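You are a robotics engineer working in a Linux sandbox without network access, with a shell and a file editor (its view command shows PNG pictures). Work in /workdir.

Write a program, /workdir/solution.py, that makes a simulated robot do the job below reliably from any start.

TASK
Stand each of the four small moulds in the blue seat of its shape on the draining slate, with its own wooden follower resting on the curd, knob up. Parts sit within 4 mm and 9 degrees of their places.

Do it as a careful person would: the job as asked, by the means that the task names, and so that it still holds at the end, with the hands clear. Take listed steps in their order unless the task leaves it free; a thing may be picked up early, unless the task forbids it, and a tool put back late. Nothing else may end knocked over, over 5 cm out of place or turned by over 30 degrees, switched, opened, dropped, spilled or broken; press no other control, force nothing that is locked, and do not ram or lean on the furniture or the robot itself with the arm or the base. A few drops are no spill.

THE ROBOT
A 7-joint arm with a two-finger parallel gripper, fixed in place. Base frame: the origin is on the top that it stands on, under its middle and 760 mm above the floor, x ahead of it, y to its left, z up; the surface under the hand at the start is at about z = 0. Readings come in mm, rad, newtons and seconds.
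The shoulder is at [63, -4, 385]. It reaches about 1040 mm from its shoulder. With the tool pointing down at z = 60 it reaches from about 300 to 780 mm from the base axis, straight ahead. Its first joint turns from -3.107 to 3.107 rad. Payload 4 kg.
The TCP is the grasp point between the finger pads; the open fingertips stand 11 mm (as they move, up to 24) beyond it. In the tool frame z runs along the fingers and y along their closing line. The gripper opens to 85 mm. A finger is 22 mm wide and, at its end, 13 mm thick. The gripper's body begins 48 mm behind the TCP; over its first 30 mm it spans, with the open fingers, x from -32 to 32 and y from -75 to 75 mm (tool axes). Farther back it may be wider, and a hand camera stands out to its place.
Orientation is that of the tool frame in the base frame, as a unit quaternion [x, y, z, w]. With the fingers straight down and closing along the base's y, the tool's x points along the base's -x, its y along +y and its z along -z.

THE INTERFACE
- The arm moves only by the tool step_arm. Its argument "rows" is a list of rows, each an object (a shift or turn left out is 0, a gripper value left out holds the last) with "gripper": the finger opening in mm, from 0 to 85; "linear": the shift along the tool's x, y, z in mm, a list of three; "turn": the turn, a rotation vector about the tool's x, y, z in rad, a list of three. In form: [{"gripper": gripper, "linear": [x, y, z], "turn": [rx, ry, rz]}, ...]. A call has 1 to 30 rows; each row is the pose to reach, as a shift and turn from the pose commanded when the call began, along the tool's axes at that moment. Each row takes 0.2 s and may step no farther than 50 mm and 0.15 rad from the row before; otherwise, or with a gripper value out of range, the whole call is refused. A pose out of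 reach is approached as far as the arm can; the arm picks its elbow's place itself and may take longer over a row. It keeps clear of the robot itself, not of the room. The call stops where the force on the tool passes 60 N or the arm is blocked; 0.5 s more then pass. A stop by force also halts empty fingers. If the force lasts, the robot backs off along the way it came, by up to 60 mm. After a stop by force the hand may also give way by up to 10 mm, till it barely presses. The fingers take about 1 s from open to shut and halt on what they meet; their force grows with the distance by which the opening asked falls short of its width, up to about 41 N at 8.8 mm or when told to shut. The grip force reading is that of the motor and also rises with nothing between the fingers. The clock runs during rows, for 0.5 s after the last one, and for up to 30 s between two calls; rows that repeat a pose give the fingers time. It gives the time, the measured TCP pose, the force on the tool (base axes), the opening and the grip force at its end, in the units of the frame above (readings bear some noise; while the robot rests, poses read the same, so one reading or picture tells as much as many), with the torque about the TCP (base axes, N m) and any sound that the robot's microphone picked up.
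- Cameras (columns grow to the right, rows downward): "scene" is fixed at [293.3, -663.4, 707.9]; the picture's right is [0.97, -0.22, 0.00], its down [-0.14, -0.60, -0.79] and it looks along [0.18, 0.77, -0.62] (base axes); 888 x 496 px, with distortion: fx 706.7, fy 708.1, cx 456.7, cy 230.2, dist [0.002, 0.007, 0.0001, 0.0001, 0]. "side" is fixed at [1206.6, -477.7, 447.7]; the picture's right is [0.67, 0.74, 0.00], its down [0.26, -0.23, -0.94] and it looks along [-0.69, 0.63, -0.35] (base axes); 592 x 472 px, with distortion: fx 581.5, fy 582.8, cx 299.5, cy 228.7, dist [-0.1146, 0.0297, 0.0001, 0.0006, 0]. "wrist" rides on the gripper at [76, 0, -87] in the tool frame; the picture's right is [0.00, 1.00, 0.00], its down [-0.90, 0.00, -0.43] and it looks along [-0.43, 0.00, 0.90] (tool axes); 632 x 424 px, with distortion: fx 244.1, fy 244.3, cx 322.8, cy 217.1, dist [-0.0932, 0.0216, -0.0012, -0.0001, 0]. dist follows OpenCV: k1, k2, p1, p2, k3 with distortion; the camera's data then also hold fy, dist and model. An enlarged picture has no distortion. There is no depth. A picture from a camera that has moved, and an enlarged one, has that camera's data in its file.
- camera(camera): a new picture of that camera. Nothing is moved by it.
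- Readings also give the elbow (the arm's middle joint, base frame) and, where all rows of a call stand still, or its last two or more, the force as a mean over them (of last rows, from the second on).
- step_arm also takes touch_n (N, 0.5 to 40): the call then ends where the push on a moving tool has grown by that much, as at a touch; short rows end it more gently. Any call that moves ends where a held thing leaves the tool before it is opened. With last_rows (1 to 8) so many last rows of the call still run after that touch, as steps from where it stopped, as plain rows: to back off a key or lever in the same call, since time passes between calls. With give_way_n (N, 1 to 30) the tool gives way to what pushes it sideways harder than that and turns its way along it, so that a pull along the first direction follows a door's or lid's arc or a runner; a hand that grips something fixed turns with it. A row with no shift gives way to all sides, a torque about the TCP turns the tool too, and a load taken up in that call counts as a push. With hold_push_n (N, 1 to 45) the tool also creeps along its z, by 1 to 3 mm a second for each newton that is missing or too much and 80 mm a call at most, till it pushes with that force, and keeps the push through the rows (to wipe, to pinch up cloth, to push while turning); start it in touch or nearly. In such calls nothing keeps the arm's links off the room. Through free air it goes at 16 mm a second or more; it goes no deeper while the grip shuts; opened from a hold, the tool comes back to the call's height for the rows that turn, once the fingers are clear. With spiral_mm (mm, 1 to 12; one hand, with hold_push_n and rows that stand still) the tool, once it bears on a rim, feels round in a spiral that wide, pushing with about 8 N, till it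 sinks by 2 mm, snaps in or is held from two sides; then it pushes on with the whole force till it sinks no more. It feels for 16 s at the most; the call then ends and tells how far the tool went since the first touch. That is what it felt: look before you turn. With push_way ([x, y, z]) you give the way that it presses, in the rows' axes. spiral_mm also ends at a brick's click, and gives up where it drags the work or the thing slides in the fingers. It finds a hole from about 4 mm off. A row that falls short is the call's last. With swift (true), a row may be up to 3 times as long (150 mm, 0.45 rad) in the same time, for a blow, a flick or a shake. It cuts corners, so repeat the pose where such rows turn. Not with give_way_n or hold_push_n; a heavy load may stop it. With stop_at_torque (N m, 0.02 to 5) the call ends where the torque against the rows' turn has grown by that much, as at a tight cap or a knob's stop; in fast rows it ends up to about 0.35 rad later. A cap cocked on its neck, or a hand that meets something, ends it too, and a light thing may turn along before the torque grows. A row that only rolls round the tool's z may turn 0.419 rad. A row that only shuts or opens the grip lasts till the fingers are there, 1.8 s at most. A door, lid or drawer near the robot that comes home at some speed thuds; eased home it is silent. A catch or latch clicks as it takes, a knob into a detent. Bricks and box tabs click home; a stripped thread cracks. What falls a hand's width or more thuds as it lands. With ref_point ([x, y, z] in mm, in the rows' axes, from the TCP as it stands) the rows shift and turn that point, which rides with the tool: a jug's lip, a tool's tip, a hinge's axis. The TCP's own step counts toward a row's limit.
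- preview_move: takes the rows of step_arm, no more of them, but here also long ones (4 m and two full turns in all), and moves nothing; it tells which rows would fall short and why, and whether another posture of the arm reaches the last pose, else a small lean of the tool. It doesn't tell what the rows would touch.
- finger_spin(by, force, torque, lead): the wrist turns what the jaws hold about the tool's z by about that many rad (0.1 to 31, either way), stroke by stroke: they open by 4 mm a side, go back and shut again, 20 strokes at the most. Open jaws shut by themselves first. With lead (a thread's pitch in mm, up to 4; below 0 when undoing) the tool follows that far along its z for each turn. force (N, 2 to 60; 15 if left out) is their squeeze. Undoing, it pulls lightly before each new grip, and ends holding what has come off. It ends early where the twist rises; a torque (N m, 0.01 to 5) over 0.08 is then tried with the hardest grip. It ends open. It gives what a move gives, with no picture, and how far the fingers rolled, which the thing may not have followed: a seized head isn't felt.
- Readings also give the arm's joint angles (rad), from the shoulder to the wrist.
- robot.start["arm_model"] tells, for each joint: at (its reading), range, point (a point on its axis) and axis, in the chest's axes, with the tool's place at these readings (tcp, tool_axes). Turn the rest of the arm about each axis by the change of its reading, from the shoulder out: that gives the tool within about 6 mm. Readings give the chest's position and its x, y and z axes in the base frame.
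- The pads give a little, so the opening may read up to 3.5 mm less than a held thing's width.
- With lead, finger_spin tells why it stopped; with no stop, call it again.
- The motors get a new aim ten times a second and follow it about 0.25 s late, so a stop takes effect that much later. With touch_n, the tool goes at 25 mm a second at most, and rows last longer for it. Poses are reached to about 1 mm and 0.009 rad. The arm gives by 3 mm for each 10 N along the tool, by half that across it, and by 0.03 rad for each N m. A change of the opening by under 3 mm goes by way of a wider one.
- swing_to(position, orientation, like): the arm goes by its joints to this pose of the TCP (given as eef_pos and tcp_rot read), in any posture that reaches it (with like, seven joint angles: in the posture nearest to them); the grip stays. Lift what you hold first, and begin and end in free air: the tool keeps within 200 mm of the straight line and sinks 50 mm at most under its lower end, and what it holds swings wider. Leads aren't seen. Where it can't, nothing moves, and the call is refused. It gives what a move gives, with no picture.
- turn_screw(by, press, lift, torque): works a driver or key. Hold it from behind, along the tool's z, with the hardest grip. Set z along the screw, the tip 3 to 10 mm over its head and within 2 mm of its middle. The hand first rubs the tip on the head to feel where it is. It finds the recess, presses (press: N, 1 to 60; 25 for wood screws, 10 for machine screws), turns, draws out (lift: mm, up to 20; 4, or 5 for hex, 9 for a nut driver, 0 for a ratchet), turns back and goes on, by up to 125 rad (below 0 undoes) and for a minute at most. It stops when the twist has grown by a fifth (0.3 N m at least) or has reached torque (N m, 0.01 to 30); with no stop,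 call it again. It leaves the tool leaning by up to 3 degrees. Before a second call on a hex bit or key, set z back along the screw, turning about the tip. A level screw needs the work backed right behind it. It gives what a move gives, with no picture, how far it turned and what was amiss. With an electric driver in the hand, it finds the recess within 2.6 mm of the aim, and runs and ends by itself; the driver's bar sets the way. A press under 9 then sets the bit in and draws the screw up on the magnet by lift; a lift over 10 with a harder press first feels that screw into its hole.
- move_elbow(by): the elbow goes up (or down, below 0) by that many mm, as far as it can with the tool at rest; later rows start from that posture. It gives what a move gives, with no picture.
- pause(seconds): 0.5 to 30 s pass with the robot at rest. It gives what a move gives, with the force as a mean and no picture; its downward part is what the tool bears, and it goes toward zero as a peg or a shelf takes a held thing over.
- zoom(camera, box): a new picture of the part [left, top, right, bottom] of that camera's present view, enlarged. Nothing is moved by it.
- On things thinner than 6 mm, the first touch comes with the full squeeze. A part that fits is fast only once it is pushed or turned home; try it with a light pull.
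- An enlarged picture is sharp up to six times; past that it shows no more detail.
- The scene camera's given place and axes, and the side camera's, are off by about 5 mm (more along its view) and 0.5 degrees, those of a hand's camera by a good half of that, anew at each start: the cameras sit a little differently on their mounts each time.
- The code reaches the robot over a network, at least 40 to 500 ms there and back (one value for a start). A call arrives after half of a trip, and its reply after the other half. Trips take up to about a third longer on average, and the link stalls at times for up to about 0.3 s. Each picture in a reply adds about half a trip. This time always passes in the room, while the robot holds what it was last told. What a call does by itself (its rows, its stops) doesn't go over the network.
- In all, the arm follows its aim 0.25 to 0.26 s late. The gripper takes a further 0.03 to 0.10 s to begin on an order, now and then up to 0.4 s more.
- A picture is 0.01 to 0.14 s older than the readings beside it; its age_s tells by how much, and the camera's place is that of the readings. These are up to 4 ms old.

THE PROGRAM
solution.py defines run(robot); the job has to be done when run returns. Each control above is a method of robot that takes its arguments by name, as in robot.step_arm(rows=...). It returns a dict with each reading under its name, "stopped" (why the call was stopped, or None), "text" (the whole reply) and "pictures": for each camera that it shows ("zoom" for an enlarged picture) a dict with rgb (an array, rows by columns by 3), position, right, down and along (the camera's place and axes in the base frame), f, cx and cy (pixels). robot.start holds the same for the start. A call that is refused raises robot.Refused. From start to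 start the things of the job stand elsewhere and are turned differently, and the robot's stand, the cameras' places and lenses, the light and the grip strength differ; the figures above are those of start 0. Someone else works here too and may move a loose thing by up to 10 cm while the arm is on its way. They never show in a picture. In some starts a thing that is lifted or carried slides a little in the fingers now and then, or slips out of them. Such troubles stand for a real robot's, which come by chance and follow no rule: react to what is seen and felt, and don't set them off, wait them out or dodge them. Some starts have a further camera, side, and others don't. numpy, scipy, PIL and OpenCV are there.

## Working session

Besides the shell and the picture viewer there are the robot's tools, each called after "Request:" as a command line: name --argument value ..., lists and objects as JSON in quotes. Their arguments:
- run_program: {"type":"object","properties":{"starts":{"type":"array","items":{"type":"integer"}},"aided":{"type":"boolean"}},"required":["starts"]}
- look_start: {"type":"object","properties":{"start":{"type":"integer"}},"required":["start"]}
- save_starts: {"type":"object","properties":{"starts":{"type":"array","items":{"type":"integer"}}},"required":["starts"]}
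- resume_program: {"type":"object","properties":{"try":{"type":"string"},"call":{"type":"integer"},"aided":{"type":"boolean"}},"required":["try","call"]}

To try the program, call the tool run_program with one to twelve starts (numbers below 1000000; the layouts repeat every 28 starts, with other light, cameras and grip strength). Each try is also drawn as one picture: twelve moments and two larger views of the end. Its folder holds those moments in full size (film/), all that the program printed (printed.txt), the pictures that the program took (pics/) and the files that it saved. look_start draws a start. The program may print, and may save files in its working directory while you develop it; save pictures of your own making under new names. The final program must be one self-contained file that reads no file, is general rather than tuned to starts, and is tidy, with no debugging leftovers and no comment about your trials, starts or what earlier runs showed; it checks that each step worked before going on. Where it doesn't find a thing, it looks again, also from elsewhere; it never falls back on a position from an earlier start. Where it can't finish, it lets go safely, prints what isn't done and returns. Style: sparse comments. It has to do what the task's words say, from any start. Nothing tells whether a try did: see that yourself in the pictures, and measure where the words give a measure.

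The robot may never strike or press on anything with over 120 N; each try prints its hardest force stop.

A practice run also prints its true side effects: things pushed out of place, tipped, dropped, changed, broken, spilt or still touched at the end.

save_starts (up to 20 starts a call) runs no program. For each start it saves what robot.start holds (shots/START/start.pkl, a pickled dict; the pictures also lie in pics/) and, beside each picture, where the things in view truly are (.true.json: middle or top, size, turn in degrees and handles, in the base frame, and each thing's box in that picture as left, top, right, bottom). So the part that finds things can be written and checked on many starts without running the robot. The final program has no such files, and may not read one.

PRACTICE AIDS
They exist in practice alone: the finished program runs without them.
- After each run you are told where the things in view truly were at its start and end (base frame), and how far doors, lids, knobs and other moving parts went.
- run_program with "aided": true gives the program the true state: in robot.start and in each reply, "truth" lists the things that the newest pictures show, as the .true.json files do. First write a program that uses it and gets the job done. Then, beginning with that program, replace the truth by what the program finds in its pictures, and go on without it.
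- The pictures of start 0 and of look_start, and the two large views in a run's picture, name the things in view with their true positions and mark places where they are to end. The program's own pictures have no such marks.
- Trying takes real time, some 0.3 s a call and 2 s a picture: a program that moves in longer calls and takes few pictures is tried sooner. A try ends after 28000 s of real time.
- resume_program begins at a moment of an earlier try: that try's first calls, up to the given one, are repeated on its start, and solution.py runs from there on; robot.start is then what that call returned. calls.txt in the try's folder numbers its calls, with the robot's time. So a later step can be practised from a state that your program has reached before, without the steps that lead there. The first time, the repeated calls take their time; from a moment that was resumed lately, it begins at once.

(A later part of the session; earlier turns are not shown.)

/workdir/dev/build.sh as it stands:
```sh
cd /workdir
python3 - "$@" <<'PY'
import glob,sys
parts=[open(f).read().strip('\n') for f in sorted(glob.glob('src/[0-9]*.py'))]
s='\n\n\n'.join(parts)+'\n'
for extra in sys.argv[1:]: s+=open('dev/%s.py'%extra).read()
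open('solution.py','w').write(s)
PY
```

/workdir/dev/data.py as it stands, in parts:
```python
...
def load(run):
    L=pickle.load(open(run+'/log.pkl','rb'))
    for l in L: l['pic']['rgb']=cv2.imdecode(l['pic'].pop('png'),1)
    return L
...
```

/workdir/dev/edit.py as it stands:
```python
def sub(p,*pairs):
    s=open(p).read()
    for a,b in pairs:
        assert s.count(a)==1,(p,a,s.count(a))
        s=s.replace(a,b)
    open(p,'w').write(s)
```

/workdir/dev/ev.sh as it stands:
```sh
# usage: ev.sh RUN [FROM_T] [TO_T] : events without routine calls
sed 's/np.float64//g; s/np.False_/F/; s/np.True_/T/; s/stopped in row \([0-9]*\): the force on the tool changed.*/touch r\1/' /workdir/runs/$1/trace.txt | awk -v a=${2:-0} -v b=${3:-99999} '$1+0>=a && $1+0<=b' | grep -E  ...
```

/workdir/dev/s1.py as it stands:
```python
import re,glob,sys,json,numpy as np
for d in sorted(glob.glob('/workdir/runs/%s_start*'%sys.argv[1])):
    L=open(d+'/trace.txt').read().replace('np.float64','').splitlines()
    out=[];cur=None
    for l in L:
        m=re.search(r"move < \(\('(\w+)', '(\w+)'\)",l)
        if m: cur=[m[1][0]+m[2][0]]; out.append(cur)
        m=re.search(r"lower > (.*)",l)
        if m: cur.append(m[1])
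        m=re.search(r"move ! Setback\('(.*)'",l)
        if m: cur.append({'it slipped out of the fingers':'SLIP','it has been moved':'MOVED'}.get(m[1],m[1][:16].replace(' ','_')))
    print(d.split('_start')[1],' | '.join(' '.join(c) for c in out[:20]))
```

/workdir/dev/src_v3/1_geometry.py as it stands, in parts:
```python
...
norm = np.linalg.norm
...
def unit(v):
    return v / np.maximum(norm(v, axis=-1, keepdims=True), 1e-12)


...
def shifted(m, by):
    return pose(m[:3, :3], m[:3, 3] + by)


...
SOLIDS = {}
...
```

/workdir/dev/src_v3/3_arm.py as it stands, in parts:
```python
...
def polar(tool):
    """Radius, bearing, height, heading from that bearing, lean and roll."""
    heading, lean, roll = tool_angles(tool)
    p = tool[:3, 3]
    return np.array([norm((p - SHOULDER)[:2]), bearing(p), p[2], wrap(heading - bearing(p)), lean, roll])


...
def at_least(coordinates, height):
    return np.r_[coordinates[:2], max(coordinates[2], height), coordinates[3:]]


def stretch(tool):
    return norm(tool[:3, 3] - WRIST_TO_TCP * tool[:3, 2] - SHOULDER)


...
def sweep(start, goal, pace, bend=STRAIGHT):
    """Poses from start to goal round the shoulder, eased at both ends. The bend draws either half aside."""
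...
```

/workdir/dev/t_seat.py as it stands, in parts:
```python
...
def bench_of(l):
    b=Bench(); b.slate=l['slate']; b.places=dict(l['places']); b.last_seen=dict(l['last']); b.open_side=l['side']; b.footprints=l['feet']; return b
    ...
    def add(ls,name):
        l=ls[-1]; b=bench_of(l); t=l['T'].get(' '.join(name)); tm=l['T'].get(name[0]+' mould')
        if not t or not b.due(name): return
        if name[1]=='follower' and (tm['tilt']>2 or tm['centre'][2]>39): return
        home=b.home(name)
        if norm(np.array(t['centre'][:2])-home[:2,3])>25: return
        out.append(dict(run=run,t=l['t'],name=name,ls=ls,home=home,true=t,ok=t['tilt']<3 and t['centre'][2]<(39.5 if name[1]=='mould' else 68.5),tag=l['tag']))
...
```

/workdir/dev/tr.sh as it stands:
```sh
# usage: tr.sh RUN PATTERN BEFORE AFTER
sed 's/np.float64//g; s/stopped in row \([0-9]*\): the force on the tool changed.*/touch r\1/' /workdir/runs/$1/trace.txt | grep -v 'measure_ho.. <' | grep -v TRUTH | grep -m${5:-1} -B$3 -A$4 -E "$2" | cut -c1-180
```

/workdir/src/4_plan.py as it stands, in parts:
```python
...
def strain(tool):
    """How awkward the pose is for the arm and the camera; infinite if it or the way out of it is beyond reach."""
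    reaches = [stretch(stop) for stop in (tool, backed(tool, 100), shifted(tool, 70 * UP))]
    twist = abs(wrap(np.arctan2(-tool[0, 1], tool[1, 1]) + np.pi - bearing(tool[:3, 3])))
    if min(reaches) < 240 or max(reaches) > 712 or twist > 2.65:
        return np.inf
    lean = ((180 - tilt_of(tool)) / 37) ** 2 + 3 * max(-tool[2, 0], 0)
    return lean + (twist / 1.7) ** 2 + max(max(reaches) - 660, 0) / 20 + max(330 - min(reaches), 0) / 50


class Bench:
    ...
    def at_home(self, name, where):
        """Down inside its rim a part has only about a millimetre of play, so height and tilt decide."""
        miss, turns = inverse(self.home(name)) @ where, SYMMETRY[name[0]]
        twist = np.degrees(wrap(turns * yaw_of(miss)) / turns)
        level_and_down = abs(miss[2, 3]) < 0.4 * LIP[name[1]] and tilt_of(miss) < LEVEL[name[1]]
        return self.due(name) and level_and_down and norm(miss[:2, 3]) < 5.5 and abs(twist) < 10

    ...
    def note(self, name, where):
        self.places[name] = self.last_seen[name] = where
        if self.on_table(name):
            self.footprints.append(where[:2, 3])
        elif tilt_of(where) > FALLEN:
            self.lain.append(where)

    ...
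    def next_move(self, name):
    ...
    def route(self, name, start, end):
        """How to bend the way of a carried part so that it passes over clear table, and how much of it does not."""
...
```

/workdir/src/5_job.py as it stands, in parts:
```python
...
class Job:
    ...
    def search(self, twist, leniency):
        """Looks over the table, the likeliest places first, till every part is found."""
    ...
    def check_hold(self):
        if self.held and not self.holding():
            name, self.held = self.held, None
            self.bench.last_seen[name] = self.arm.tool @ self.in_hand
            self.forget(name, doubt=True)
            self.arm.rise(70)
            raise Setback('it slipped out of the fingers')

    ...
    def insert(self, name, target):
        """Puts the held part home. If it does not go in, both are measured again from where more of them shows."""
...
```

```bash
cd /workdir && python3 dev/s1.py 018 | cut -c1-230; sh dev/tr.sh 018_start68 "did not get hold" 11 0 | cut -c1-270 | head -60
```

```text
56 tm 0.7 | sm 0.9 | rm 0.2 | hm 0.7 | sf 0.8 | tf -0.6 | rf 0.2 | hf 0.3
58 sm 0.1 | tm -0.3 | rm 0.5 | hm 0.0 | sf 1.7 | tf MOVED | rf -0.2 | tf 0.2 | hf -0.0
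61 tm 0.7 | hm SLIP | hm 0.7 | sm 0.3 | rm -0.1 | rf 0.7 | tf -0.6 | sf -0.1 | hf -0.7
62 sm -0.7 | hm SLIP | tm -0.8 | rm -0.4 | hm there_is_no_room | hm SLIP | hm 0.2 | tf 0.9 | sf -0.5 | rf SLIP | rf 0.5 | hf -0.8
63 sm -0.4 | tm SLIP | tm 0.6 | rm 0.4 | hm SLIP | hm -0.4 | hm SLIP | hm SLIP | hm 0.4 | sf -2.2 | tf -1.9 | hf -3.3 | rf -1.0
65 sm it_is_not_where_ | tm 0.3 | sm -0.3 | rm 0.4 | hm -0.1 | hm 0.8 | sf 0.6 | rf 0.1 | tf 0.9 | hf 0.1
68 sm 0.1 | rm 0.1 | hm 0.3 | tm 1.3 | rf -3.7 | tf -0.3 | sf the_fingers_did_ | hf 0.2 | sf the_fingers_did_ | sf the_fingers_did_ | sf -0.5
69 sm 0.1 | tm -0.3 | hm -0.1 | rm -0.1 | tf -1.1 | sf -1.4 | rf -2.8 | hf -0.1
70 sm 0.1 | tm MOVED | tm it_is_not_where_ | tm 0.2 | hm 0.5 | rm 0.2 | tf -0.9 | sf -1.3 | rf -0.5 | hf 0.1
76 sm -0.6 | tm 0.3 | hm 0.5 | rm 0.7 | tf 0.4 | sf -0.2 | rf 0.4 | hf 2.0
77 tm 0.3 | rm -0.5 | sm -0.8 | hm 0.2 | rf -0.7 | sf -0.8 | hf -0.2 | tf 0.2
80 tm 0.6 | rm 0.4 | sm 0.8 | hm 0.3 | sf -0.0 | rf 0.1 | tf -0.4 | hf SLIP | hf SLIP | hf -0.1
 270.4 record > remeasure square-follower [297.7, 34.2, 1.0] 0.65 err [-1.3, 0.2, 0.6] yaw -0.2 tilt 0.0/0 age 0 
 270.4 record > review square-follower [297.7, 34.2, 1.0] 0.65 err [-1.3, 0.2, 0.6] yaw -0.2 tilt 0.0/0 age 0 
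 273.5    #132 step_arm 3  [297.7, 33.1, 100.5] F [0.0, -0.5, 0.3] w 32.4 0.2 j [0.1, 0.6, -0.0, 2.5, -0.3, -0.0, 0.2]  
 273.5 view > 45 #133 review
 273.5 record > remeasure square-follower [297.7, 34.1, 1.0] 0.66 err [-1.3, 0.1, 0.6] yaw -0.3 tilt 0.0/0 age 0 
 273.5 record > review square-follower [297.7, 34.1, 1.0] 0.66 err [-1.3, 0.1, 0.6] yaw -0.3 tilt 0.0/0 age 0 
 276.8    #134 step_arm 1  [298.6, 33.6, 90.4] F [-0.6, 0.1, 0.1] w 32.4 0.0 j [0.1, 0.7, -0.0, 2.5, -0.3, -0.1, 0.2]  
 277.7    #135 step_arm 3 {'touch_n': 4} [298.1, 33.2, 90.3] F [0.2, 0.4, -0.1] w 32.4 0.0 j [0.1, 0.7, -0.0, 2.5, -0.3, -0.1, 0.2]  
 278.7    #136 step_arm 1  [298.2, 33.2, 90.3] F [0.0, -0.6, -0.5] w 32.4 0.1 j [0.1, 0.7, -0.0, 2.5, -0.3, -0.1, 0.2]  
 280.1    #137 step_arm 3  [298.4, 33.9, 160.2] F [-0.8, -0.3, 0.8] w 32.4 0.0 j [0.3, 0.4, 0.2, 2.5, -0.2, 0.3, 0.2]  
 280.1 forget > (('square', 'follower'), True)
 280.1 move ! Setback('the fingers did not get hold of it')
```

```bash
cd /workdir && grep -n "" runs/018_start68/trace.txt | awk -F: '{t=$2+0; if (t>262 && t<470) print}' | grep -E "#[0-9]+ (step|swing)|move" | cut -c1-230 | grep -B8 -A1 "did not get" | tail -50; grep -n "" runs/018_start68/trace.txt | grep "move <" | tail -2 | cut -c1-200; sed -n '133,137p' runs/018_start68/calls.txt | cut -c1-600; python3 - <<'EOF'
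import pickle,glob
s=pickle.load(open(sorted(glob.glob('shots/*/start.pkl'))[0],'rb'))
print(s['arm_model'])
EOF
```

```text
228: 265.4 view > 43 #129 move
231: 265.4 move < (('square', 'follower'), 'cost 2.8', [240.05, 0.14, 44.5, -0.08, 0.0, 0.0], [522.99, -0.18, 92.33, 0.17, 0.02, -0.0], 18.0, 'tilt 0>1')
232: 270.4    #130 step_arm 14  [298.0, 33.0, 144.2] F [-0.2, -0.7, -0.2] w 85.2 0.0 j [0.2, 0.5, 0.1, 2.5, -0.3, 0.2, 0.2]  
237: 273.5    #132 step_arm 3  [297.7, 33.1, 100.5] F [0.0, -0.5, 0.3] w 32.4 0.2 j [0.1, 0.6, -0.0, 2.5, -0.3, -0.0, 0.2]  
241: 276.8    #134 step_arm 1  [298.6, 33.6, 90.4] F [-0.6, 0.1, 0.1] w 32.4 0.0 j [0.1, 0.7, -0.0, 2.5, -0.3, -0.1, 0.2]  
242: 277.7    #135 step_arm 3 {'touch_n': 4} [298.1, 33.2, 90.3] F [0.2, 0.4, -0.1] w 32.4 0.0 j [0.1, 0.7, -0.0, 2.5, -0.3, -0.1, 0.2]  
243: 278.7    #136 step_arm 1  [298.2, 33.2, 90.3] F [0.0, -0.6, -0.5] w 32.4 0.1 j [0.1, 0.7, -0.0, 2.5, -0.3, -0.1, 0.2]  
244: 280.1    #137 step_arm 3  [298.4, 33.9, 160.2] F [-0.8, -0.3, 0.8] w 32.4 0.0 j [0.3, 0.4, 0.2, 2.5, -0.2, 0.3, 0.2]  
246: 280.1 move ! Setback('the fingers did not get hold of it')
247: 285.4    #138 step_arm 22  [305.5, -7.6, 292.8] F [0.3, 0.8, -0.4] w 85.3 0.0 j [0.1, 0.2, 0.6, 2.2, -0.4, 1.1, 2.5]  
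--
285: 343.4    #161 step_arm 3  [773.8, -69.4, 179.5] F [0.4, -0.2, -0.3] w 85.2 0.0 j [0.4, 1.1, 0.9, 1.2, -0.8, 0.8, -0.0]  
286: 343.4 view > 54 #162 move
289: 343.4 move < (('square', 'follower'), 'cost 2.9', [239.17, 0.14, 44.49, 0.26, 0.0, 0.0], [522.99, -0.18, 92.33, 0.43, 0.02, -0.01], 18.0, 'tilt 0>1')
290: 348.7    #163 step_arm 17  [295.7, 31.9, 145.2] F [0.5, 0.1, -1.3] w 85.2 0.0 j [0.4, 0.5, 0.4, 2.5, -0.7, 0.2, 1.0]  
294: 352.2    #165 step_arm 4  [298.0, 32.8, 100.0] F [0.2, 0.7, 0.4] w 31.7 0.0 j [0.1, 0.6, -0.0, 2.5, -0.5, -0.0, 0.7]  
298: 354.7    #167 step_arm 1  [298.8, 33.6, 100.1] F [-0.2, -0.3, -0.3] w 31.7 0.0 j [0.1, 0.6, -0.0, 2.5, -0.5, -0.0, 0.7]  
299: 355.7    #168 step_arm 1  [298.6, 33.6, 100.1] F [0.0, -0.2, -0.5] w 31.7 0.0 j [0.1, 0.6, -0.0, 2.5, -0.5, -0.0, 0.7]  
300: 357.0    #169 step_arm 3  [300.2, 33.0, 170.2] F [-0.7, 0.5, 0.2] w 31.7 0.1 j [0.4, 0.4, 0.3, 2.5, -0.4, 0.3, 0.6]  
302: 357.0 move ! Setback('the fingers did not get hold of it')
303: 361.9    #170 step_arm 20  [302.2, -8.0, 292.1] F [0.9, -0.3, 0.3] w 85.2 0.1 j [0.3, 0.2, 0.8, 2.2, -0.4, 1.1, 2.5]  
--
307: 367.8    #174 step_arm 9  [326.4, -150.2, 303.3] F [-0.2, 0.3, 0.0] w 85.2 0.0 j [-0.1, 0.4, 0.9, 1.9, -0.5, 1.3, 2.9]  
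309: 370.8    #176 step_arm 9  [432.7, 9.5, 302.9] F [-0.5, 0.5, -0.4] w 85.2 0.1 j [0.3, 0.4, 0.8, 1.9, -0.6, 1.2, 2.4]  
313: 370.8 move < (('square', 'follower'), 'cost 3.0', [240.2, 0.14, 44.49, -0.61, 0.0, 0.0], [522.99, -0.18, 92.33, -0.36, 0.01, 0.01], 18.0, 'tilt 0>1')
314: 394.0    #178 step_arm 22  [298.5, 34.4, 145.5] F [0.1, -0.1, -0.3] w 85.2 0.1 j [0.7, 0.5, 0.8, 2.5, -1.1, 0.4, 0.6]  
318: 396.9    #180 step_arm 4  [299.1, 34.1, 100.4] F [-0.1, 0.7, 0.1] w 32.1 0.0 j [0.1, 0.6, -0.0, 2.5, -0.6, -0.0, 0.0]  
322: 398.6    #182 step_arm 1  [299.0, 34.1, 100.4] F [0.1, -0.3, 1.2] w 32.1 0.0 j [0.1, 0.6, -0.0, 2.5, -0.6, -0.0, 0.0]  
323: 399.6    #183 step_arm 1  [299.0, 34.1, 100.4] F [-0.3, 0.1, 0.2] w 32.1 0.0 j [0.1, 0.6, -0.0, 2.5, -0.6, -0.0, 0.0]  
324: 400.9    #184 step_arm 3  [298.3, 34.2, 169.8] F [-0.7, -0.3, 0.1] w 32.1 0.0 j [0.5, 0.4, 0.4, 2.5, -0.5, 0.3, -0.1]  
326: 400.9 move ! Setback('the fingers did not get hold of it')
327: 407.0    #185 step_arm 26  [302.4, -7.7, 292.5] F [0.3, 0.2, 0.3] w 85.3 0.1 j [1.6, -0.4, 1.7, 2.2, 0.1, 1.0, 1.8]  
313: 370.8 move < (('square', 'follower'), 'cost 3.0', [240.2, 0.14, 44.49, -0.61, 0.0, 0.0], [522.99, -0.18, 92.33, -0.36, 0.01, 0.01], 18.0, 'tilt 0>1')
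340: 423.8 move < (('square', 'follower'), 'cost 3.0', [243.41, 0.14, 46.26, -0.34, -0.21, -0.0], [526.19, -0.18, 94.15, -0.09, -0.19, 0.0], 18.0, 'tilt 0>1')
133 273.8 s zoom
134 276.8 s step_arm
135 277.7 s step_arm
136 278.7 s step_arm
137 280.1 s step_arm
{'at': [0.67841, 0.78103, 1.39574, 1.47986, -0.76777, 1.51303, -2.43788], 'range': [[-3.05433, 3.05433], [-2.19911, 2.19911], [-3.05433, 3.05433], [0.03491, 2.53073], [-3.05433, 3.05433], [-2.04204, 2.04204], [-3.05433, 3.05433]], 'point': [[60.0, 0.0, -128.3], [63.4, -4.2, 0.0], [182.7, 83.8, 149.4], [300.8, 180.4, 294.4], [462.2, 49.4, 278.0], [542.9, -18.9, 271.9], [543.1, -18.8, 104.5]], 'axis': [[0.0, 0.0, 1.0], [-0.6275, 0.7786, 0.0], [-0.5482, -0.4418, -0.7102], [0.4352, 0.5744, -0.6933], [-0.7611, 0.6461, 0.0575], [0.6472, 0.7624, 0.0], [-0.0001, 0.0, 1.0]], 'slides': [False, False, False, False, False, False, False], 'tcp': [543.1, -18.8, -37.6], 'tool_axes': [[-1.0, 0.0001, -0.0001], [0.0001, 1.0, 0.0], [0.0001, 0.0, -1.0]]}
```

```bash
cd /workdir && python3 - <<'EOF'
import re,glob,collections
S=collections.defaultdict(lambda:[0,0,0.0]); ev=[]
for f in sorted(glob.glob('runs/01[138]_*/trace.txt')):
    cur=None; n=0
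    for l in open(f):
        m=re.search(r"move < \(\('(\w+)', '(\w+)'\), 'cost ([\d.]+)', (\[.*?\]), (\[.*?\]), ([\d.]+)",l)
        if m:
            cur=(m[1],m[2],float(m[6])); a,b=eval(m[4]),eval(m[5]); S[cur][0]+=1; t0=None
        if cur and 'step_arm' in l:
            w=re.search(r' w ([\d.]+) ([\d.]+)',l)
            if float(w[2])>20 and t0 is None: t0=float(l.split()[0]); force=float(w[2])
        if 'move !' in l and 'slipped' in l:
            S[cur][1]+=1; ev.append((f.split('/')[1],cur,'after %.1f'%(float(l.split()[0])-t0),force,'lean',a[4]))
for k in sorted(S): print(k,S[k][:2])
for e in ev: print(e)
EOF
sh dev/ev.sh 018_start62 | sed -n '6,32p' | cut -c1-230
```

```text
 100.1 inspect > square-mould 1 True [[0.83, 0.79]] | true z 38.0 tilt 0
 100.1 move < (('heart', 'mould'), 'cost 1.7', [648.3, -0.05, 39.08, -0.33, 0.59, -0.0], [809.2, -0.18, 52.68, 0.17, 0.59, 0.0], 56.3, 'tilt 0>0')
 115.3    #45 step_arm 14  [845.8, -103.1, 98.4] F [-0.2, -4.3, 0.3] w 44.6 0.1 j [-0.3, 1.2, -0.3, 1.1, 0.6, 0.3, -0.4] stopped in row 12: the held thing left the tool; the commanded pose i
 115.3 forget > (('heart', 'mould'), True)
 117.6 move ! Setback('it slipped out of the fingers')
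 128.1 inspect > heart-mould 3 False [[0.52, 0.75], [0.49, 0.76], [0.6, 0.79]] | true z 24.0 tilt 0
 128.1 locate > (('heart', 'mould'), [869.0, -143.0, 14.0], '0.55', 'err [149.4, -100.7, -1.7] yaw -158.0 tilt 4.6/0 age 0', 'cpu 74')
 166.4 locate > (('heart', 'mould'), [791.0, -140.0, 14.0], '0.49', 'err [64.3, -90.5, -1.6] yaw -38.9 tilt 177.1/0 age 0', 'cpu 106')
 207.3 locate > (('heart', 'mould'), [732.0, -49.0, 14.0], '0.73', 'err [0.8, -2.0, -2.0] yaw -0.3 tilt 0.5/0 age 0', 'cpu 139')
 207.3 move < (('triangle', 'mould'), 'cost 2.3', [767.0, -0.01, 40.22, 0.18, 0.4, -0.0], [660.56, -0.21, 53.82, -0.85, 0.4, 0.0], 49.6, 'tilt 0>0')
 252.0 measure_hold > ([1.6, 0.5, 2.0], [-0.2, 0.3, 0.4], '0.70', 'err [7.9, -0.1, -2.6] yaw -0.6 tilt 0.3/0 age 0')
 252.0 measure_home > (True, [1.1, 0.8, -0.0], '-0.15', '0.58')
 256.1 lower > -0.8
 259.8 inspect > triangle-mould 1 True [[0.9, 0.84]] | true z 38.0 tilt 0
 259.8 move < (('round', 'mould'), 'cost 1.4', [342.47, -0.33, 39.11, -1.37, 0.4, 0.0], [734.92, -0.19, 52.69, -0.13, 0.4, -0.0], 55.8, 'tilt 0>0')
 278.6 measure_hold > ([-1.5, 0.1, 0.4], [-0.0, 0.4, -0.1], '0.72', 'err [0.4, -0.5, -2.1] yaw 0.1 tilt 0.4/0 age 0')
 278.6 measure_home > (True, [-0.1, 1.0, -0.0], '0.18', '0.34')
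 282.6 lower > -0.4
 286.3 inspect > round-mould 1 True [[0.9, 0.82]] | true z 38.0 tilt 0
 286.3 move < (('heart', 'mould'), 'cost 5.3', [657.14, -0.08, 39.01, 0.7, 0.4, 0.0], [812.02, -0.17, 52.59, 0.17, 0.4, -0.0], 56.3, 'tilt 0>0')
 293.8 move ! Setback('there is no room for the fingers')
 293.8 move < (('heart', 'mould'), 'cost 6.5', [665.14, -0.08, 36.87, 1.61, -0.0, 0.0], [663.32, -0.01, 36.86, 0.39, 0.0, 0.0], 53.3, 'tilt 0>0')
 312.5    #113 step_arm 20  [723.7, -8.9, 90.9] F [0.0, 0.6, 0.8] w 40.8 0.1 j [-0.2, 1.3, -0.7, 0.9, 0.7, 1.2, 0.2] stopped in row 16: the held thing left the tool; the commanded pose is 
 312.5 forget > (('heart', 'mould'), True)
 313.7 move ! Setback('it slipped out of the fingers')
 324.8 locate > (('heart', 'mould'), [735.0, -33.0, 14.0], '0.78', 'err [1.2, -2.2, -1.9] yaw 0.0 tilt 0.4/0 age 0', 'cpu 186')
 324.8 move < (('heart', 'mould'), 'cost 2.6', [660.57, -0.05, 38.99, 0.39, 0.4, 0.0], [812.02, -0.17, 52.59, 0.17, 0.4, -0.0], 56.3, 'tilt 0>0')Traceback (most recent call last):
  File "<stdin>", line 13, in <module>
NameError: name 't0' is not defined
```

```bash
cd /workdir && cat > dev/slips.py <<'EOF'
import re,glob,collections,sys
S=collections.defaultdict(lambda:[0,0,0.0]); ev=[]
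for f in sorted(glob.glob('/workdir/runs/%s_*/trace.txt'%sys.argv[1])):
    cur=None; t0=None
    for l in open(f):
        m=re.search(r"move < \(\('(\w+)', '(\w+)'\), 'cost ([\d.]+)', (\[.*?\]), (\[.*?\]), ([\d.]+)",l)
        if m:
            cur=(m[1],m[2],float(m[6])); a,b=eval(m[4]),eval(m[5]); t0=None
        if cur and 'step_arm' in l:
            w=re.search(r' w ([\d.]+) ([\d.]+)',l); pos=eval(re.search(r'(\[[-\d., ]+\]) F',l)[1])
            if float(w[2])>20 and t0 is None: t0=float(l.split()[0]); force=float(w[2]); S[cur][0]+=1; p0=pos
            if 'held thing left' in l: tl=float(l.split()[0]); pl=pos; row=re.search(r'step_arm (\d+).*row (\d+)',l).groups()
        if cur and t0 and 'move !' in l and 'slipped' in l:
            S[cur][1]+=1; ev.append([f.split('/')[3],cur,'after %.1f'%(tl-t0),force,'lean',a[4],p0,pl,row]); 
        if ev and len(ev[-1])==9 and 'record >' in l and '-'.join(ev[-1][1][:2]) in l: ev[-1].append(re.search(r'(\[.*?\])',l)[1]+re.search(r'tilt \S+',l)[0])
for k in sorted(S): print(k,S[k][:2])
for e in ev: print(*e)
EOF
python3 dev/slips.py '01[38]'
```

```text
('heart', 'follower', 18.0) [28, 4]
('heart', 'mould', 53.3) [14, 3]
('heart', 'mould', 56.3) [20, 6]
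('heart', 'mould', 56.8) [2, 0]
('round', 'follower', 18.0) [25, 1]
('round', 'follower', 47.5) [4, 0]
('round', 'mould', 55.8) [25, 0]
('square', 'follower', 18.0) [24, 0]
('square', 'follower', 42.6) [2, 0]
('square', 'mould', 50.8) [23, 0]
('triangle', 'follower', 18.0) [25, 1]
('triangle', 'mould', 49.6) [28, 5]
013_start11 ('heart', 'follower', 18.0) after 2.6 23.3 lean 0.21 [300.4, 46.1, 47.2] [300.4, 45.7, 88.4] ('25', '3') [302.7, 42.1, 0.3]tilt 0.0/0
013_start15 ('triangle', 'mould', 49.6) after 3.3 27.7 lean 0.21 [724.8, 84.6, 42.1] [625.8, 223.9, 97.4] ('18', '13') [680.8, 145.6, 1.3]tilt 0.0/0
013_start16 ('heart', 'mould', 53.3) after 2.9 27.1 lean 0.21 [460.6, -71.3, 39.5] [513.0, -48.4, 94.9] ('21', '8') [459.9, -73.4, -0.3]tilt 0.0/0
013_start17 ('triangle', 'mould', 49.6) after 3.2 24.8 lean 0.0 [633.6, 301.4, 39.2] [517.2, 229.4, 96.7] ('13', '12') [608.7, 269.6, 0.5]tilt 0.0/0
013_start17 ('triangle', 'mould', 49.6) after 2.5 23.9 lean 0.0 [613.2, 267.1, 39.5] [572.4, 258.2, 95.0] ('12', '8') [617.0, 264.4, 0.5]tilt 0.0/0
013_start17 ('heart', 'follower', 18.0) after 5.1 25.0 lean 0.0 [329.0, 534.6, 44.7] [614.9, 219.3, 118.8] ('26', '21') [535.1, 317.6, 0.5]tilt 0.0/0
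013_start3 ('heart', 'mould', 56.3) after 209.3 21.9 lean 0.4 [250.4, -351.3, 40.8] [614.9, 219.3, 118.8] ('26', '21') [402.5, -603.2, 22.9]tilt 0.0/0
013_start3 ('triangle', 'follower', 18.0) after 2.6 21.6 lean 0.4 [518.3, -585.0, 46.8] [479.9, -540.1, 110.4] ('17', '9') [531.4, -596.4, 0.2]tilt 0.0/0
013_start4 ('triangle', 'mould', 49.6) after 3.3 42.7 lean -0.0 [665.2, 209.0, 40.1] [582.1, 258.7, 97.3] ('18', '13') [621.8, 232.4, 1.9]tilt 0.0/0
013_start4 ('heart', 'mould', 53.3) after 3.9 43.0 lean 0.0 [470.9, 460.6, 40.5] [583.0, 254.6, 98.3] ('22', '15') [494.9, 316.8, 7.4]tilt 18.9/19
018_start61 ('heart', 'mould', 56.3) after 5.0 28.6 lean 0.0 [550.1, 357.3, 38.1] [652.0, 183.2, 95.7] ('27', '21') [619.7, 211.9, 0.6]tilt 0.0/0
018_start62 ('heart', 'mould', 56.3) after 3.3 44.6 lean 0.59 [708.8, -30.1, 39.3] [845.8, -103.1, 98.4] ('14', '12') [719.3, -52.9, -1.2]tilt 0.0/0
018_start62 ('heart', 'mould', 53.3) after 3.9 44.5 lean -0.0 [723.5, -50.6, 35.1] [723.7, -8.9, 90.9] ('20', '16') [724.0, -31.4, -1.2]tilt 0.0/0
018_start62 ('round', 'follower', 18.0) after 3.9 42.5 lean 0.4 [527.9, 63.6, 43.7] [741.5, -68.1, 121.2] ('19', '16') [693.0, 17.0, -1.2]tilt 0.0/0
018_start63 ('triangle', 'mould', 49.6) after 4.2 26.2 lean 0.0 [604.7, 134.2, 38.5] [605.1, -80.6, 93.2] ('18', '17') [613.1, 27.0, -0.3]tilt 0.0/0
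018_start63 ('heart', 'mould', 56.3) after 2.9 27.1 lean 0.21 [462.5, 53.4, 39.0] [527.2, 25.1, 117.4] ('24', '10') [484.5, 59.2, 25.2]tilt 89.8/90
018_start63 ('heart', 'mould', 56.3) after 2.9 26.4 lean 0.21 [602.1, 92.7, 39.1] [591.3, 63.8, 117.1] ('30', '9') [565.7, 105.5, -0.3]tilt 0.0/0
018_start63 ('heart', 'mould', 56.3) after 4.3 26.7 lean 0.21 [566.1, 102.0, 39.1] [656.2, -16.1, 116.4] ('30', '17') [609.1, 41.2, -0.3]tilt 0.0/0
018_start80 ('heart', 'follower', 18.0) after 3.7 42.6 lean 0.21 [519.2, 486.2, 44.8] [630.6, 304.8, 112.1] ('28', '15') [566.4, 366.7, -0.4]tilt 0.0/0
018_start80 ('heart', 'follower', 18.0) after 4.8 41.1 lean 0.0 [564.9, 367.8, 42.5] [647.0, 140.1, 119.8] ('23', '21') [648.0, 195.9, -0.4]tilt 0.0/0
```

```bash
cd /workdir && python3 - <<'EOF'
import re,glob,collections,numpy as np
S=collections.defaultdict(list)
for f in sorted(glob.glob('runs/01[3458]_*/trace.txt')):
    cur=None; row=[]
    for l in open(f):
        m=re.search(r"move < \(\('(\w+)', '(\w+)'\), 'cost ([\d.]+)', (\[.*?\]), (\[.*?\]), ([\d.]+)",l)
        if m: cur=m[1][0]+m[2][0]; firstm=True
        m=re.search(r"measure_hold > \((\[.*?\]), (\[.*?\])",l)
        if m and firstm:
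            firstm=False; d,r=np.array(eval(m[1])),np.array(eval(m[2]))
            big=np.linalg.norm(d)>3 or np.linalg.norm(r)>3
            S[cur].append('s' if big else '.')
            if big: row.append('%s slide %s %s'%(cur,d.tolist(),r.tolist()))
        if 'move !' in l and 'slipped' in l: S[cur].append('X'); row.append(cur+' OUT')
    if row and ('013' in f or '018' in f): print(f.split('/')[1],'; '.join(row))
for k in sorted(S): print(k,len(S[k]),S[k].count('s'),S[k].count('X'))
EOF
```

```text
013_start1 hm slide [-1.8, -0.1, 4.0] [-0.1, 1.0, 0.2]; rm slide [-2.7, -1.3, 3.7] [0.0, 1.0, -0.8]; hf slide [4.8, -1.1, -3.9] [0.5, 14.9, -2.1]
013_start11 sm slide [-0.2, 1.0, 4.2] [0.1, 0.3, -0.1]; tf slide [0.2, -0.9, 3.2] [0.1, -1.5, -2.7]; hf OUT; hf slide [2.9, 1.0, -0.3] [0.0, 9.1, 1.5]
013_start15 tm OUT
013_start16 hm OUT; sf slide [0.9, 1.5, 6.4] [0.1, -0.1, 3.4]
013_start17 tm OUT; tm OUT; tf slide [-2.3, -0.1, 3.0] [0.0, 3.4, 0.3]; hf OUT
013_start19 tm slide [-0.1, 1.0, 8.2] [0.0, 1.3, 0.1]
013_start26 rf slide [3.9, -1.8, -0.9] [-0.1, 10.9, 0.2]
013_start3 hm slide [0.4, 1.1, 0.9] [-0.7, 7.7, 0.4]; hm OUT; tf OUT
013_start4 tm OUT; hm OUT; sf slide [1.1, 1.0, -0.3] [-0.1, -2.0, 3.4]
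013_start8 hm slide [-2.9, -0.4, 2.0] [0.1, 0.5, -0.3]; rf slide [3.6, -0.7, -1.5] [-0.2, 6.6, -0.5]
018_start58 sf slide [1.2, 0.4, -1.5] [0.1, -3.5, -0.2]
018_start61 hm OUT
018_start62 hm OUT; hm OUT; hm slide [2.8, -0.2, 2.7] [-0.7, 2.6, 3.0]; rf OUT
018_start63 tm OUT; hm OUT; hm OUT; hm OUT; hm slide [-1.0, -0.8, 0.8] [0.2, 10.2, -1.3]
018_start76 tf slide [-0.4, -0.3, 0.0] [-0.1, 2.8, 1.7]
018_start77 tf slide [0.0, -1.0, -1.1] [0.0, -3.5, -0.7]
018_start80 hm slide [0.4, -3.1, 0.4] [0.2, 0.1, -0.8]; hf OUT; hf OUT
hf 49 7 6
hm 52 9 11
rf 38 5 1
rm 42 1 2
sf 52 9 1
sm 42 2 0
tf 50 12 2
tm 50 1 7
```

```bash
cd /workdir && python3 - <<'EOF'
import sys; sys.path.insert(0,'dev')
from edit import sub
sub('src/4_plan.py',("min(reaches) < 240 or","min(reaches) < 265 or"))
sub('src/5_job.py',('''            self.bench.last_seen[name] = self.arm.tool @ self.in_hand
''','''            # A loss is felt a moment late, so the part lies a little back along its way.
            felt = self.arm.tool @ self.in_hand
            back = (self.bench.last_seen[name] - felt)[:3, 3]
            self.bench.last_seen[name] = shifted(felt, min(norm(back), 50) * unit(back))
'''))
EOF
sh dev/build.sh; cd dev; cat > t_plans.py <<'EOF'
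from t_seat import *
import time
np.set_printoptions(suppress=True,linewidth=200)
done=set()
for d in sorted(glob.glob('/workdir/runs/01[3-8]_start*'),reverse=True):
    n=int(d.split('start')[1])%28
    if n in done: continue
    L=pickle.load(open(d+'/log.pkl','rb'))
    l=next(l for l in L if l['tag']=='review')
    if len(l['places'])<8: continue
    done.add(n); b=bench_of(l); out=[]
    for kind in ('mould','follower'):
        todo=[x for x in SOLIDS if x[1]==kind]
        while todo:
            c,name,p=min(((p.cost,x,p) for x in todo for p in [b.next_move(x)]),key=first)
            if not p.grasp: out.append('NONE %s'%todo); break
            s,e=polar(b.places[name]@p.grasp.tool),polar(p.target@p.grasp.tool)
            bend,_=b.route(name,s,e)
            st=[stretch(t) for t in sweep(at_least(s,100),at_least(e,100),20,bend)]
            out.append('%s%s %.1f[%.0f-%.0f]%s'%(name[0][0],name[1][0],c,min(st),max(st),'' if b.at_home(name,p.target) else '*'))
            b.note(name,p.target)
            if b.done(name): todo.remove(name)
    print(n,' '.join(out))
EOF
python3 t_plans.py
```

```text
24 rm 0.0[525-621] sm 0.3[408-642] tm 0.5[489-577] hm 1.9[533-644] sf 1.1[472-488] rf 1.2[525-653] tf 1.3[426-609] hf 3.1[550-642]
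21 rm 0.0[380-640] sm 0.0[459-605] tm 0.1[564-629] hm 3.1[425-664] sf 1.1[459-513] rf 1.1[543-640] tf 3.7[283-630] hf 4.0[348-662]
20 sm 0.1[584-607] tm 0.4[598-657] rm 1.5[338-615] hm 2.2[391-641] sf 1.1[448-593] tf 1.5[480-602] rf 1.9[433-612] hf 3.7[456-647]
14 sm 0.0[573-595] tm 0.3[586-644] rm 2.0[325-606] hm 2.1[390-684] sf 1.1[479-573] tf 1.1[633-651] rf 1.7[379-662] hf 5.3[576-641]
13 sm 0.0[468-489] tm 0.2[568-647] rm 1.2[279-641] hm 4.3[453-665] tf 1.1[542-564] sf 1.2[393-489] rf 1.3[550-596] hf 3.4[441-658]
12 sm 0.0[523-544] rm 0.2[575-614] hm 1.3[412-634] tm 2.7[412-666] tf 1.1[417-601] rf 1.3[612-646] sf 3.0[317-590] hf 4.0[400-662]
9 sm 0.1[565-584] tm 0.4[592-626] rm 1.8[354-614] hm 5.9[449-500]* hm 2.1[448-641] sf 1.1[577-606] rf 1.9[569-611] tf 3.2[462-657] hf 5.1[501-688]
7 tm 0.1[553-584] sm 0.2[475-514] hm 0.5[356-659] rm 0.9[289-631] sf 1.1[473-644] tf 1.4[487-640] hf 1.4[393-647] rf 3.3[335-645]
6 sm 0.0[468-584] rm 1.4[345-615] hm 1.7[489-641] tm 2.6[474-653] tf 1.5[498-601] sf 1.5[316-584] rf 2.0[363-611] hf 3.3[345-636]
5 rm 0.0[517-553] tm 0.0[494-588] hm 0.7[566-620] sm 0.9[466-614] rf 1.1[524-647] tf 1.1[493-573] sf 1.3[406-603] hf 1.7[505-616]
2 hm 0.0[521-601] tm 0.0[494-643] rm 0.1[523-583] sm 0.7[474-580] sf 1.1[474-581] tf 1.3[426-638] rf 1.3[457-617] hf 3.1[590-649]
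0 tm 0.0[591-652] sm 0.4[503-648] rm 0.5[361-664] hm 2.4[338-631] sf 1.1[487-573] tf 1.2[453-651] rf 2.9[520-650] hf 4.2[390-644]
27 rm 0.0[500-541] tm 0.1[495-601] hm 0.6[502-609] sm 0.9[467-645] rf 1.1[525-619] sf 1.1[473-563] tf 1.4[430-606] hf 1.6[529-620]
25 rm 0.0[525-591] tm 0.0[495-590] hm 0.8[562-625] sm 0.9[475-650] sf 1.1[474-499] tf 1.4[434-642] rf 1.9[458-663] hf 2.3[566-654]
1 hm 0.0[567-616] rm 0.1[525-584] tm 0.3[430-602] sm 1.3[467-656] rf 1.1[525-633] tf 1.1[494-610] sf 1.1[473-489] hf 1.3[498-617]
23 tm 0.0[538-554] rm 0.0[379-632] sm 1.8[318-541] hm 1.9[264-644] rf 1.1[629-638] tf 1.1[426-554] sf 1.3[410-596] hf 2.7[533-658]
22 sm 0.0[535-589] tm 0.7[561-658] rm 1.1[326-624] hm 3.0[406-645] tf 1.1[547-613] sf 1.1[424-536] rf 1.3[607-623] hf 3.5[475-648]
8 rm 0.0[525-625] sm 0.0[474-570] hm 0.7[509-609] tm 0.8[472-605] tf 1.1[494-642] sf 1.1[474-584] hf 2.1[548-620] rf 2.1[458-666]
4 rm 0.0[525-555] sm 0.1[473-588] tm 0.6[489-632] hm 0.6[562-616] sf 1.1[473-492] rf 1.3[458-626] tf 1.5[439-607] hf 2.1[540-623]
3 tm 0.1[584-593] sm 0.1[473-517] rm 1.8[272-667] hm 2.0[455-623] rf 1.3[546-600] sf 1.3[445-639] tf 1.9[459-617] hf 2.4[350-615]
26 sm 0.2[524-638] tm 0.6[520-605] rm 2.3[321-557] hm 4.7[418-580]* hm 0.9[493-635] sf 1.1[470-524] rf 1.3[536-613] tf 1.8[305-602] hf 3.2[381-642]
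19 rm 0.0[524-586] sm 0.2[408-593] hm 0.5[566-653] tm 0.8[470-650] sf 1.1[473-622] tf 1.1[493-583] rf 1.8[457-661] hf 2.1[540-624]
18 hm 0.0[540-612] tm 0.0[494-627] rm 0.1[511-573] sm 0.7[473-582] sf 1.1[469-589] tf 1.4[493-655] hf 1.5[566-653] rf 2.2[448-619]
17 rm 0.0[524-593] sm 0.0[472-513] tm 0.7[488-645] hm 1.3[561-617] rf 1.1[524-590] tf 1.3[425-628] sf 1.3[405-614] hf 1.5[564-614]
16 tm 0.3[586-617] rm 0.7[345-665] sm 0.9[295-574] hm 2.4[411-632] sf 1.1[481-574] rf 1.9[587-649] tf 3.1[513-630] hf 3.2[476-645]
15 rm 0.0[497-606] sm 0.1[473-630] hm 1.3[522-613] tm 1.3[471-622] rf 1.1[524-633] tf 1.1[493-622] sf 1.1[473-558] hf 1.4[504-603]
11 tm 0.0[564-611] sm 0.0[458-487] rm 2.4[324-515] hm 2.6[419-651] rf 1.1[359-639] sf 1.1[370-487] tf 1.2[461-563] hf 3.8[314-639]
10 hm 0.0[491-618] rm 0.1[496-527] sm 0.2[408-623] tm 0.8[472-635] rf 1.1[525-616] sf 1.1[474-561] tf 1.5[434-621] hf 2.4[557-618]
```

```bash
cd /workdir && sh dev/build.sh && grep -c "" solution.py && grep -nE "truth|open\(|pickle|spy|Spy" solution.py; awk 'length>120' solution.py | wc -l; cp -r src dev/src_v4
```

```text
1541
0
```

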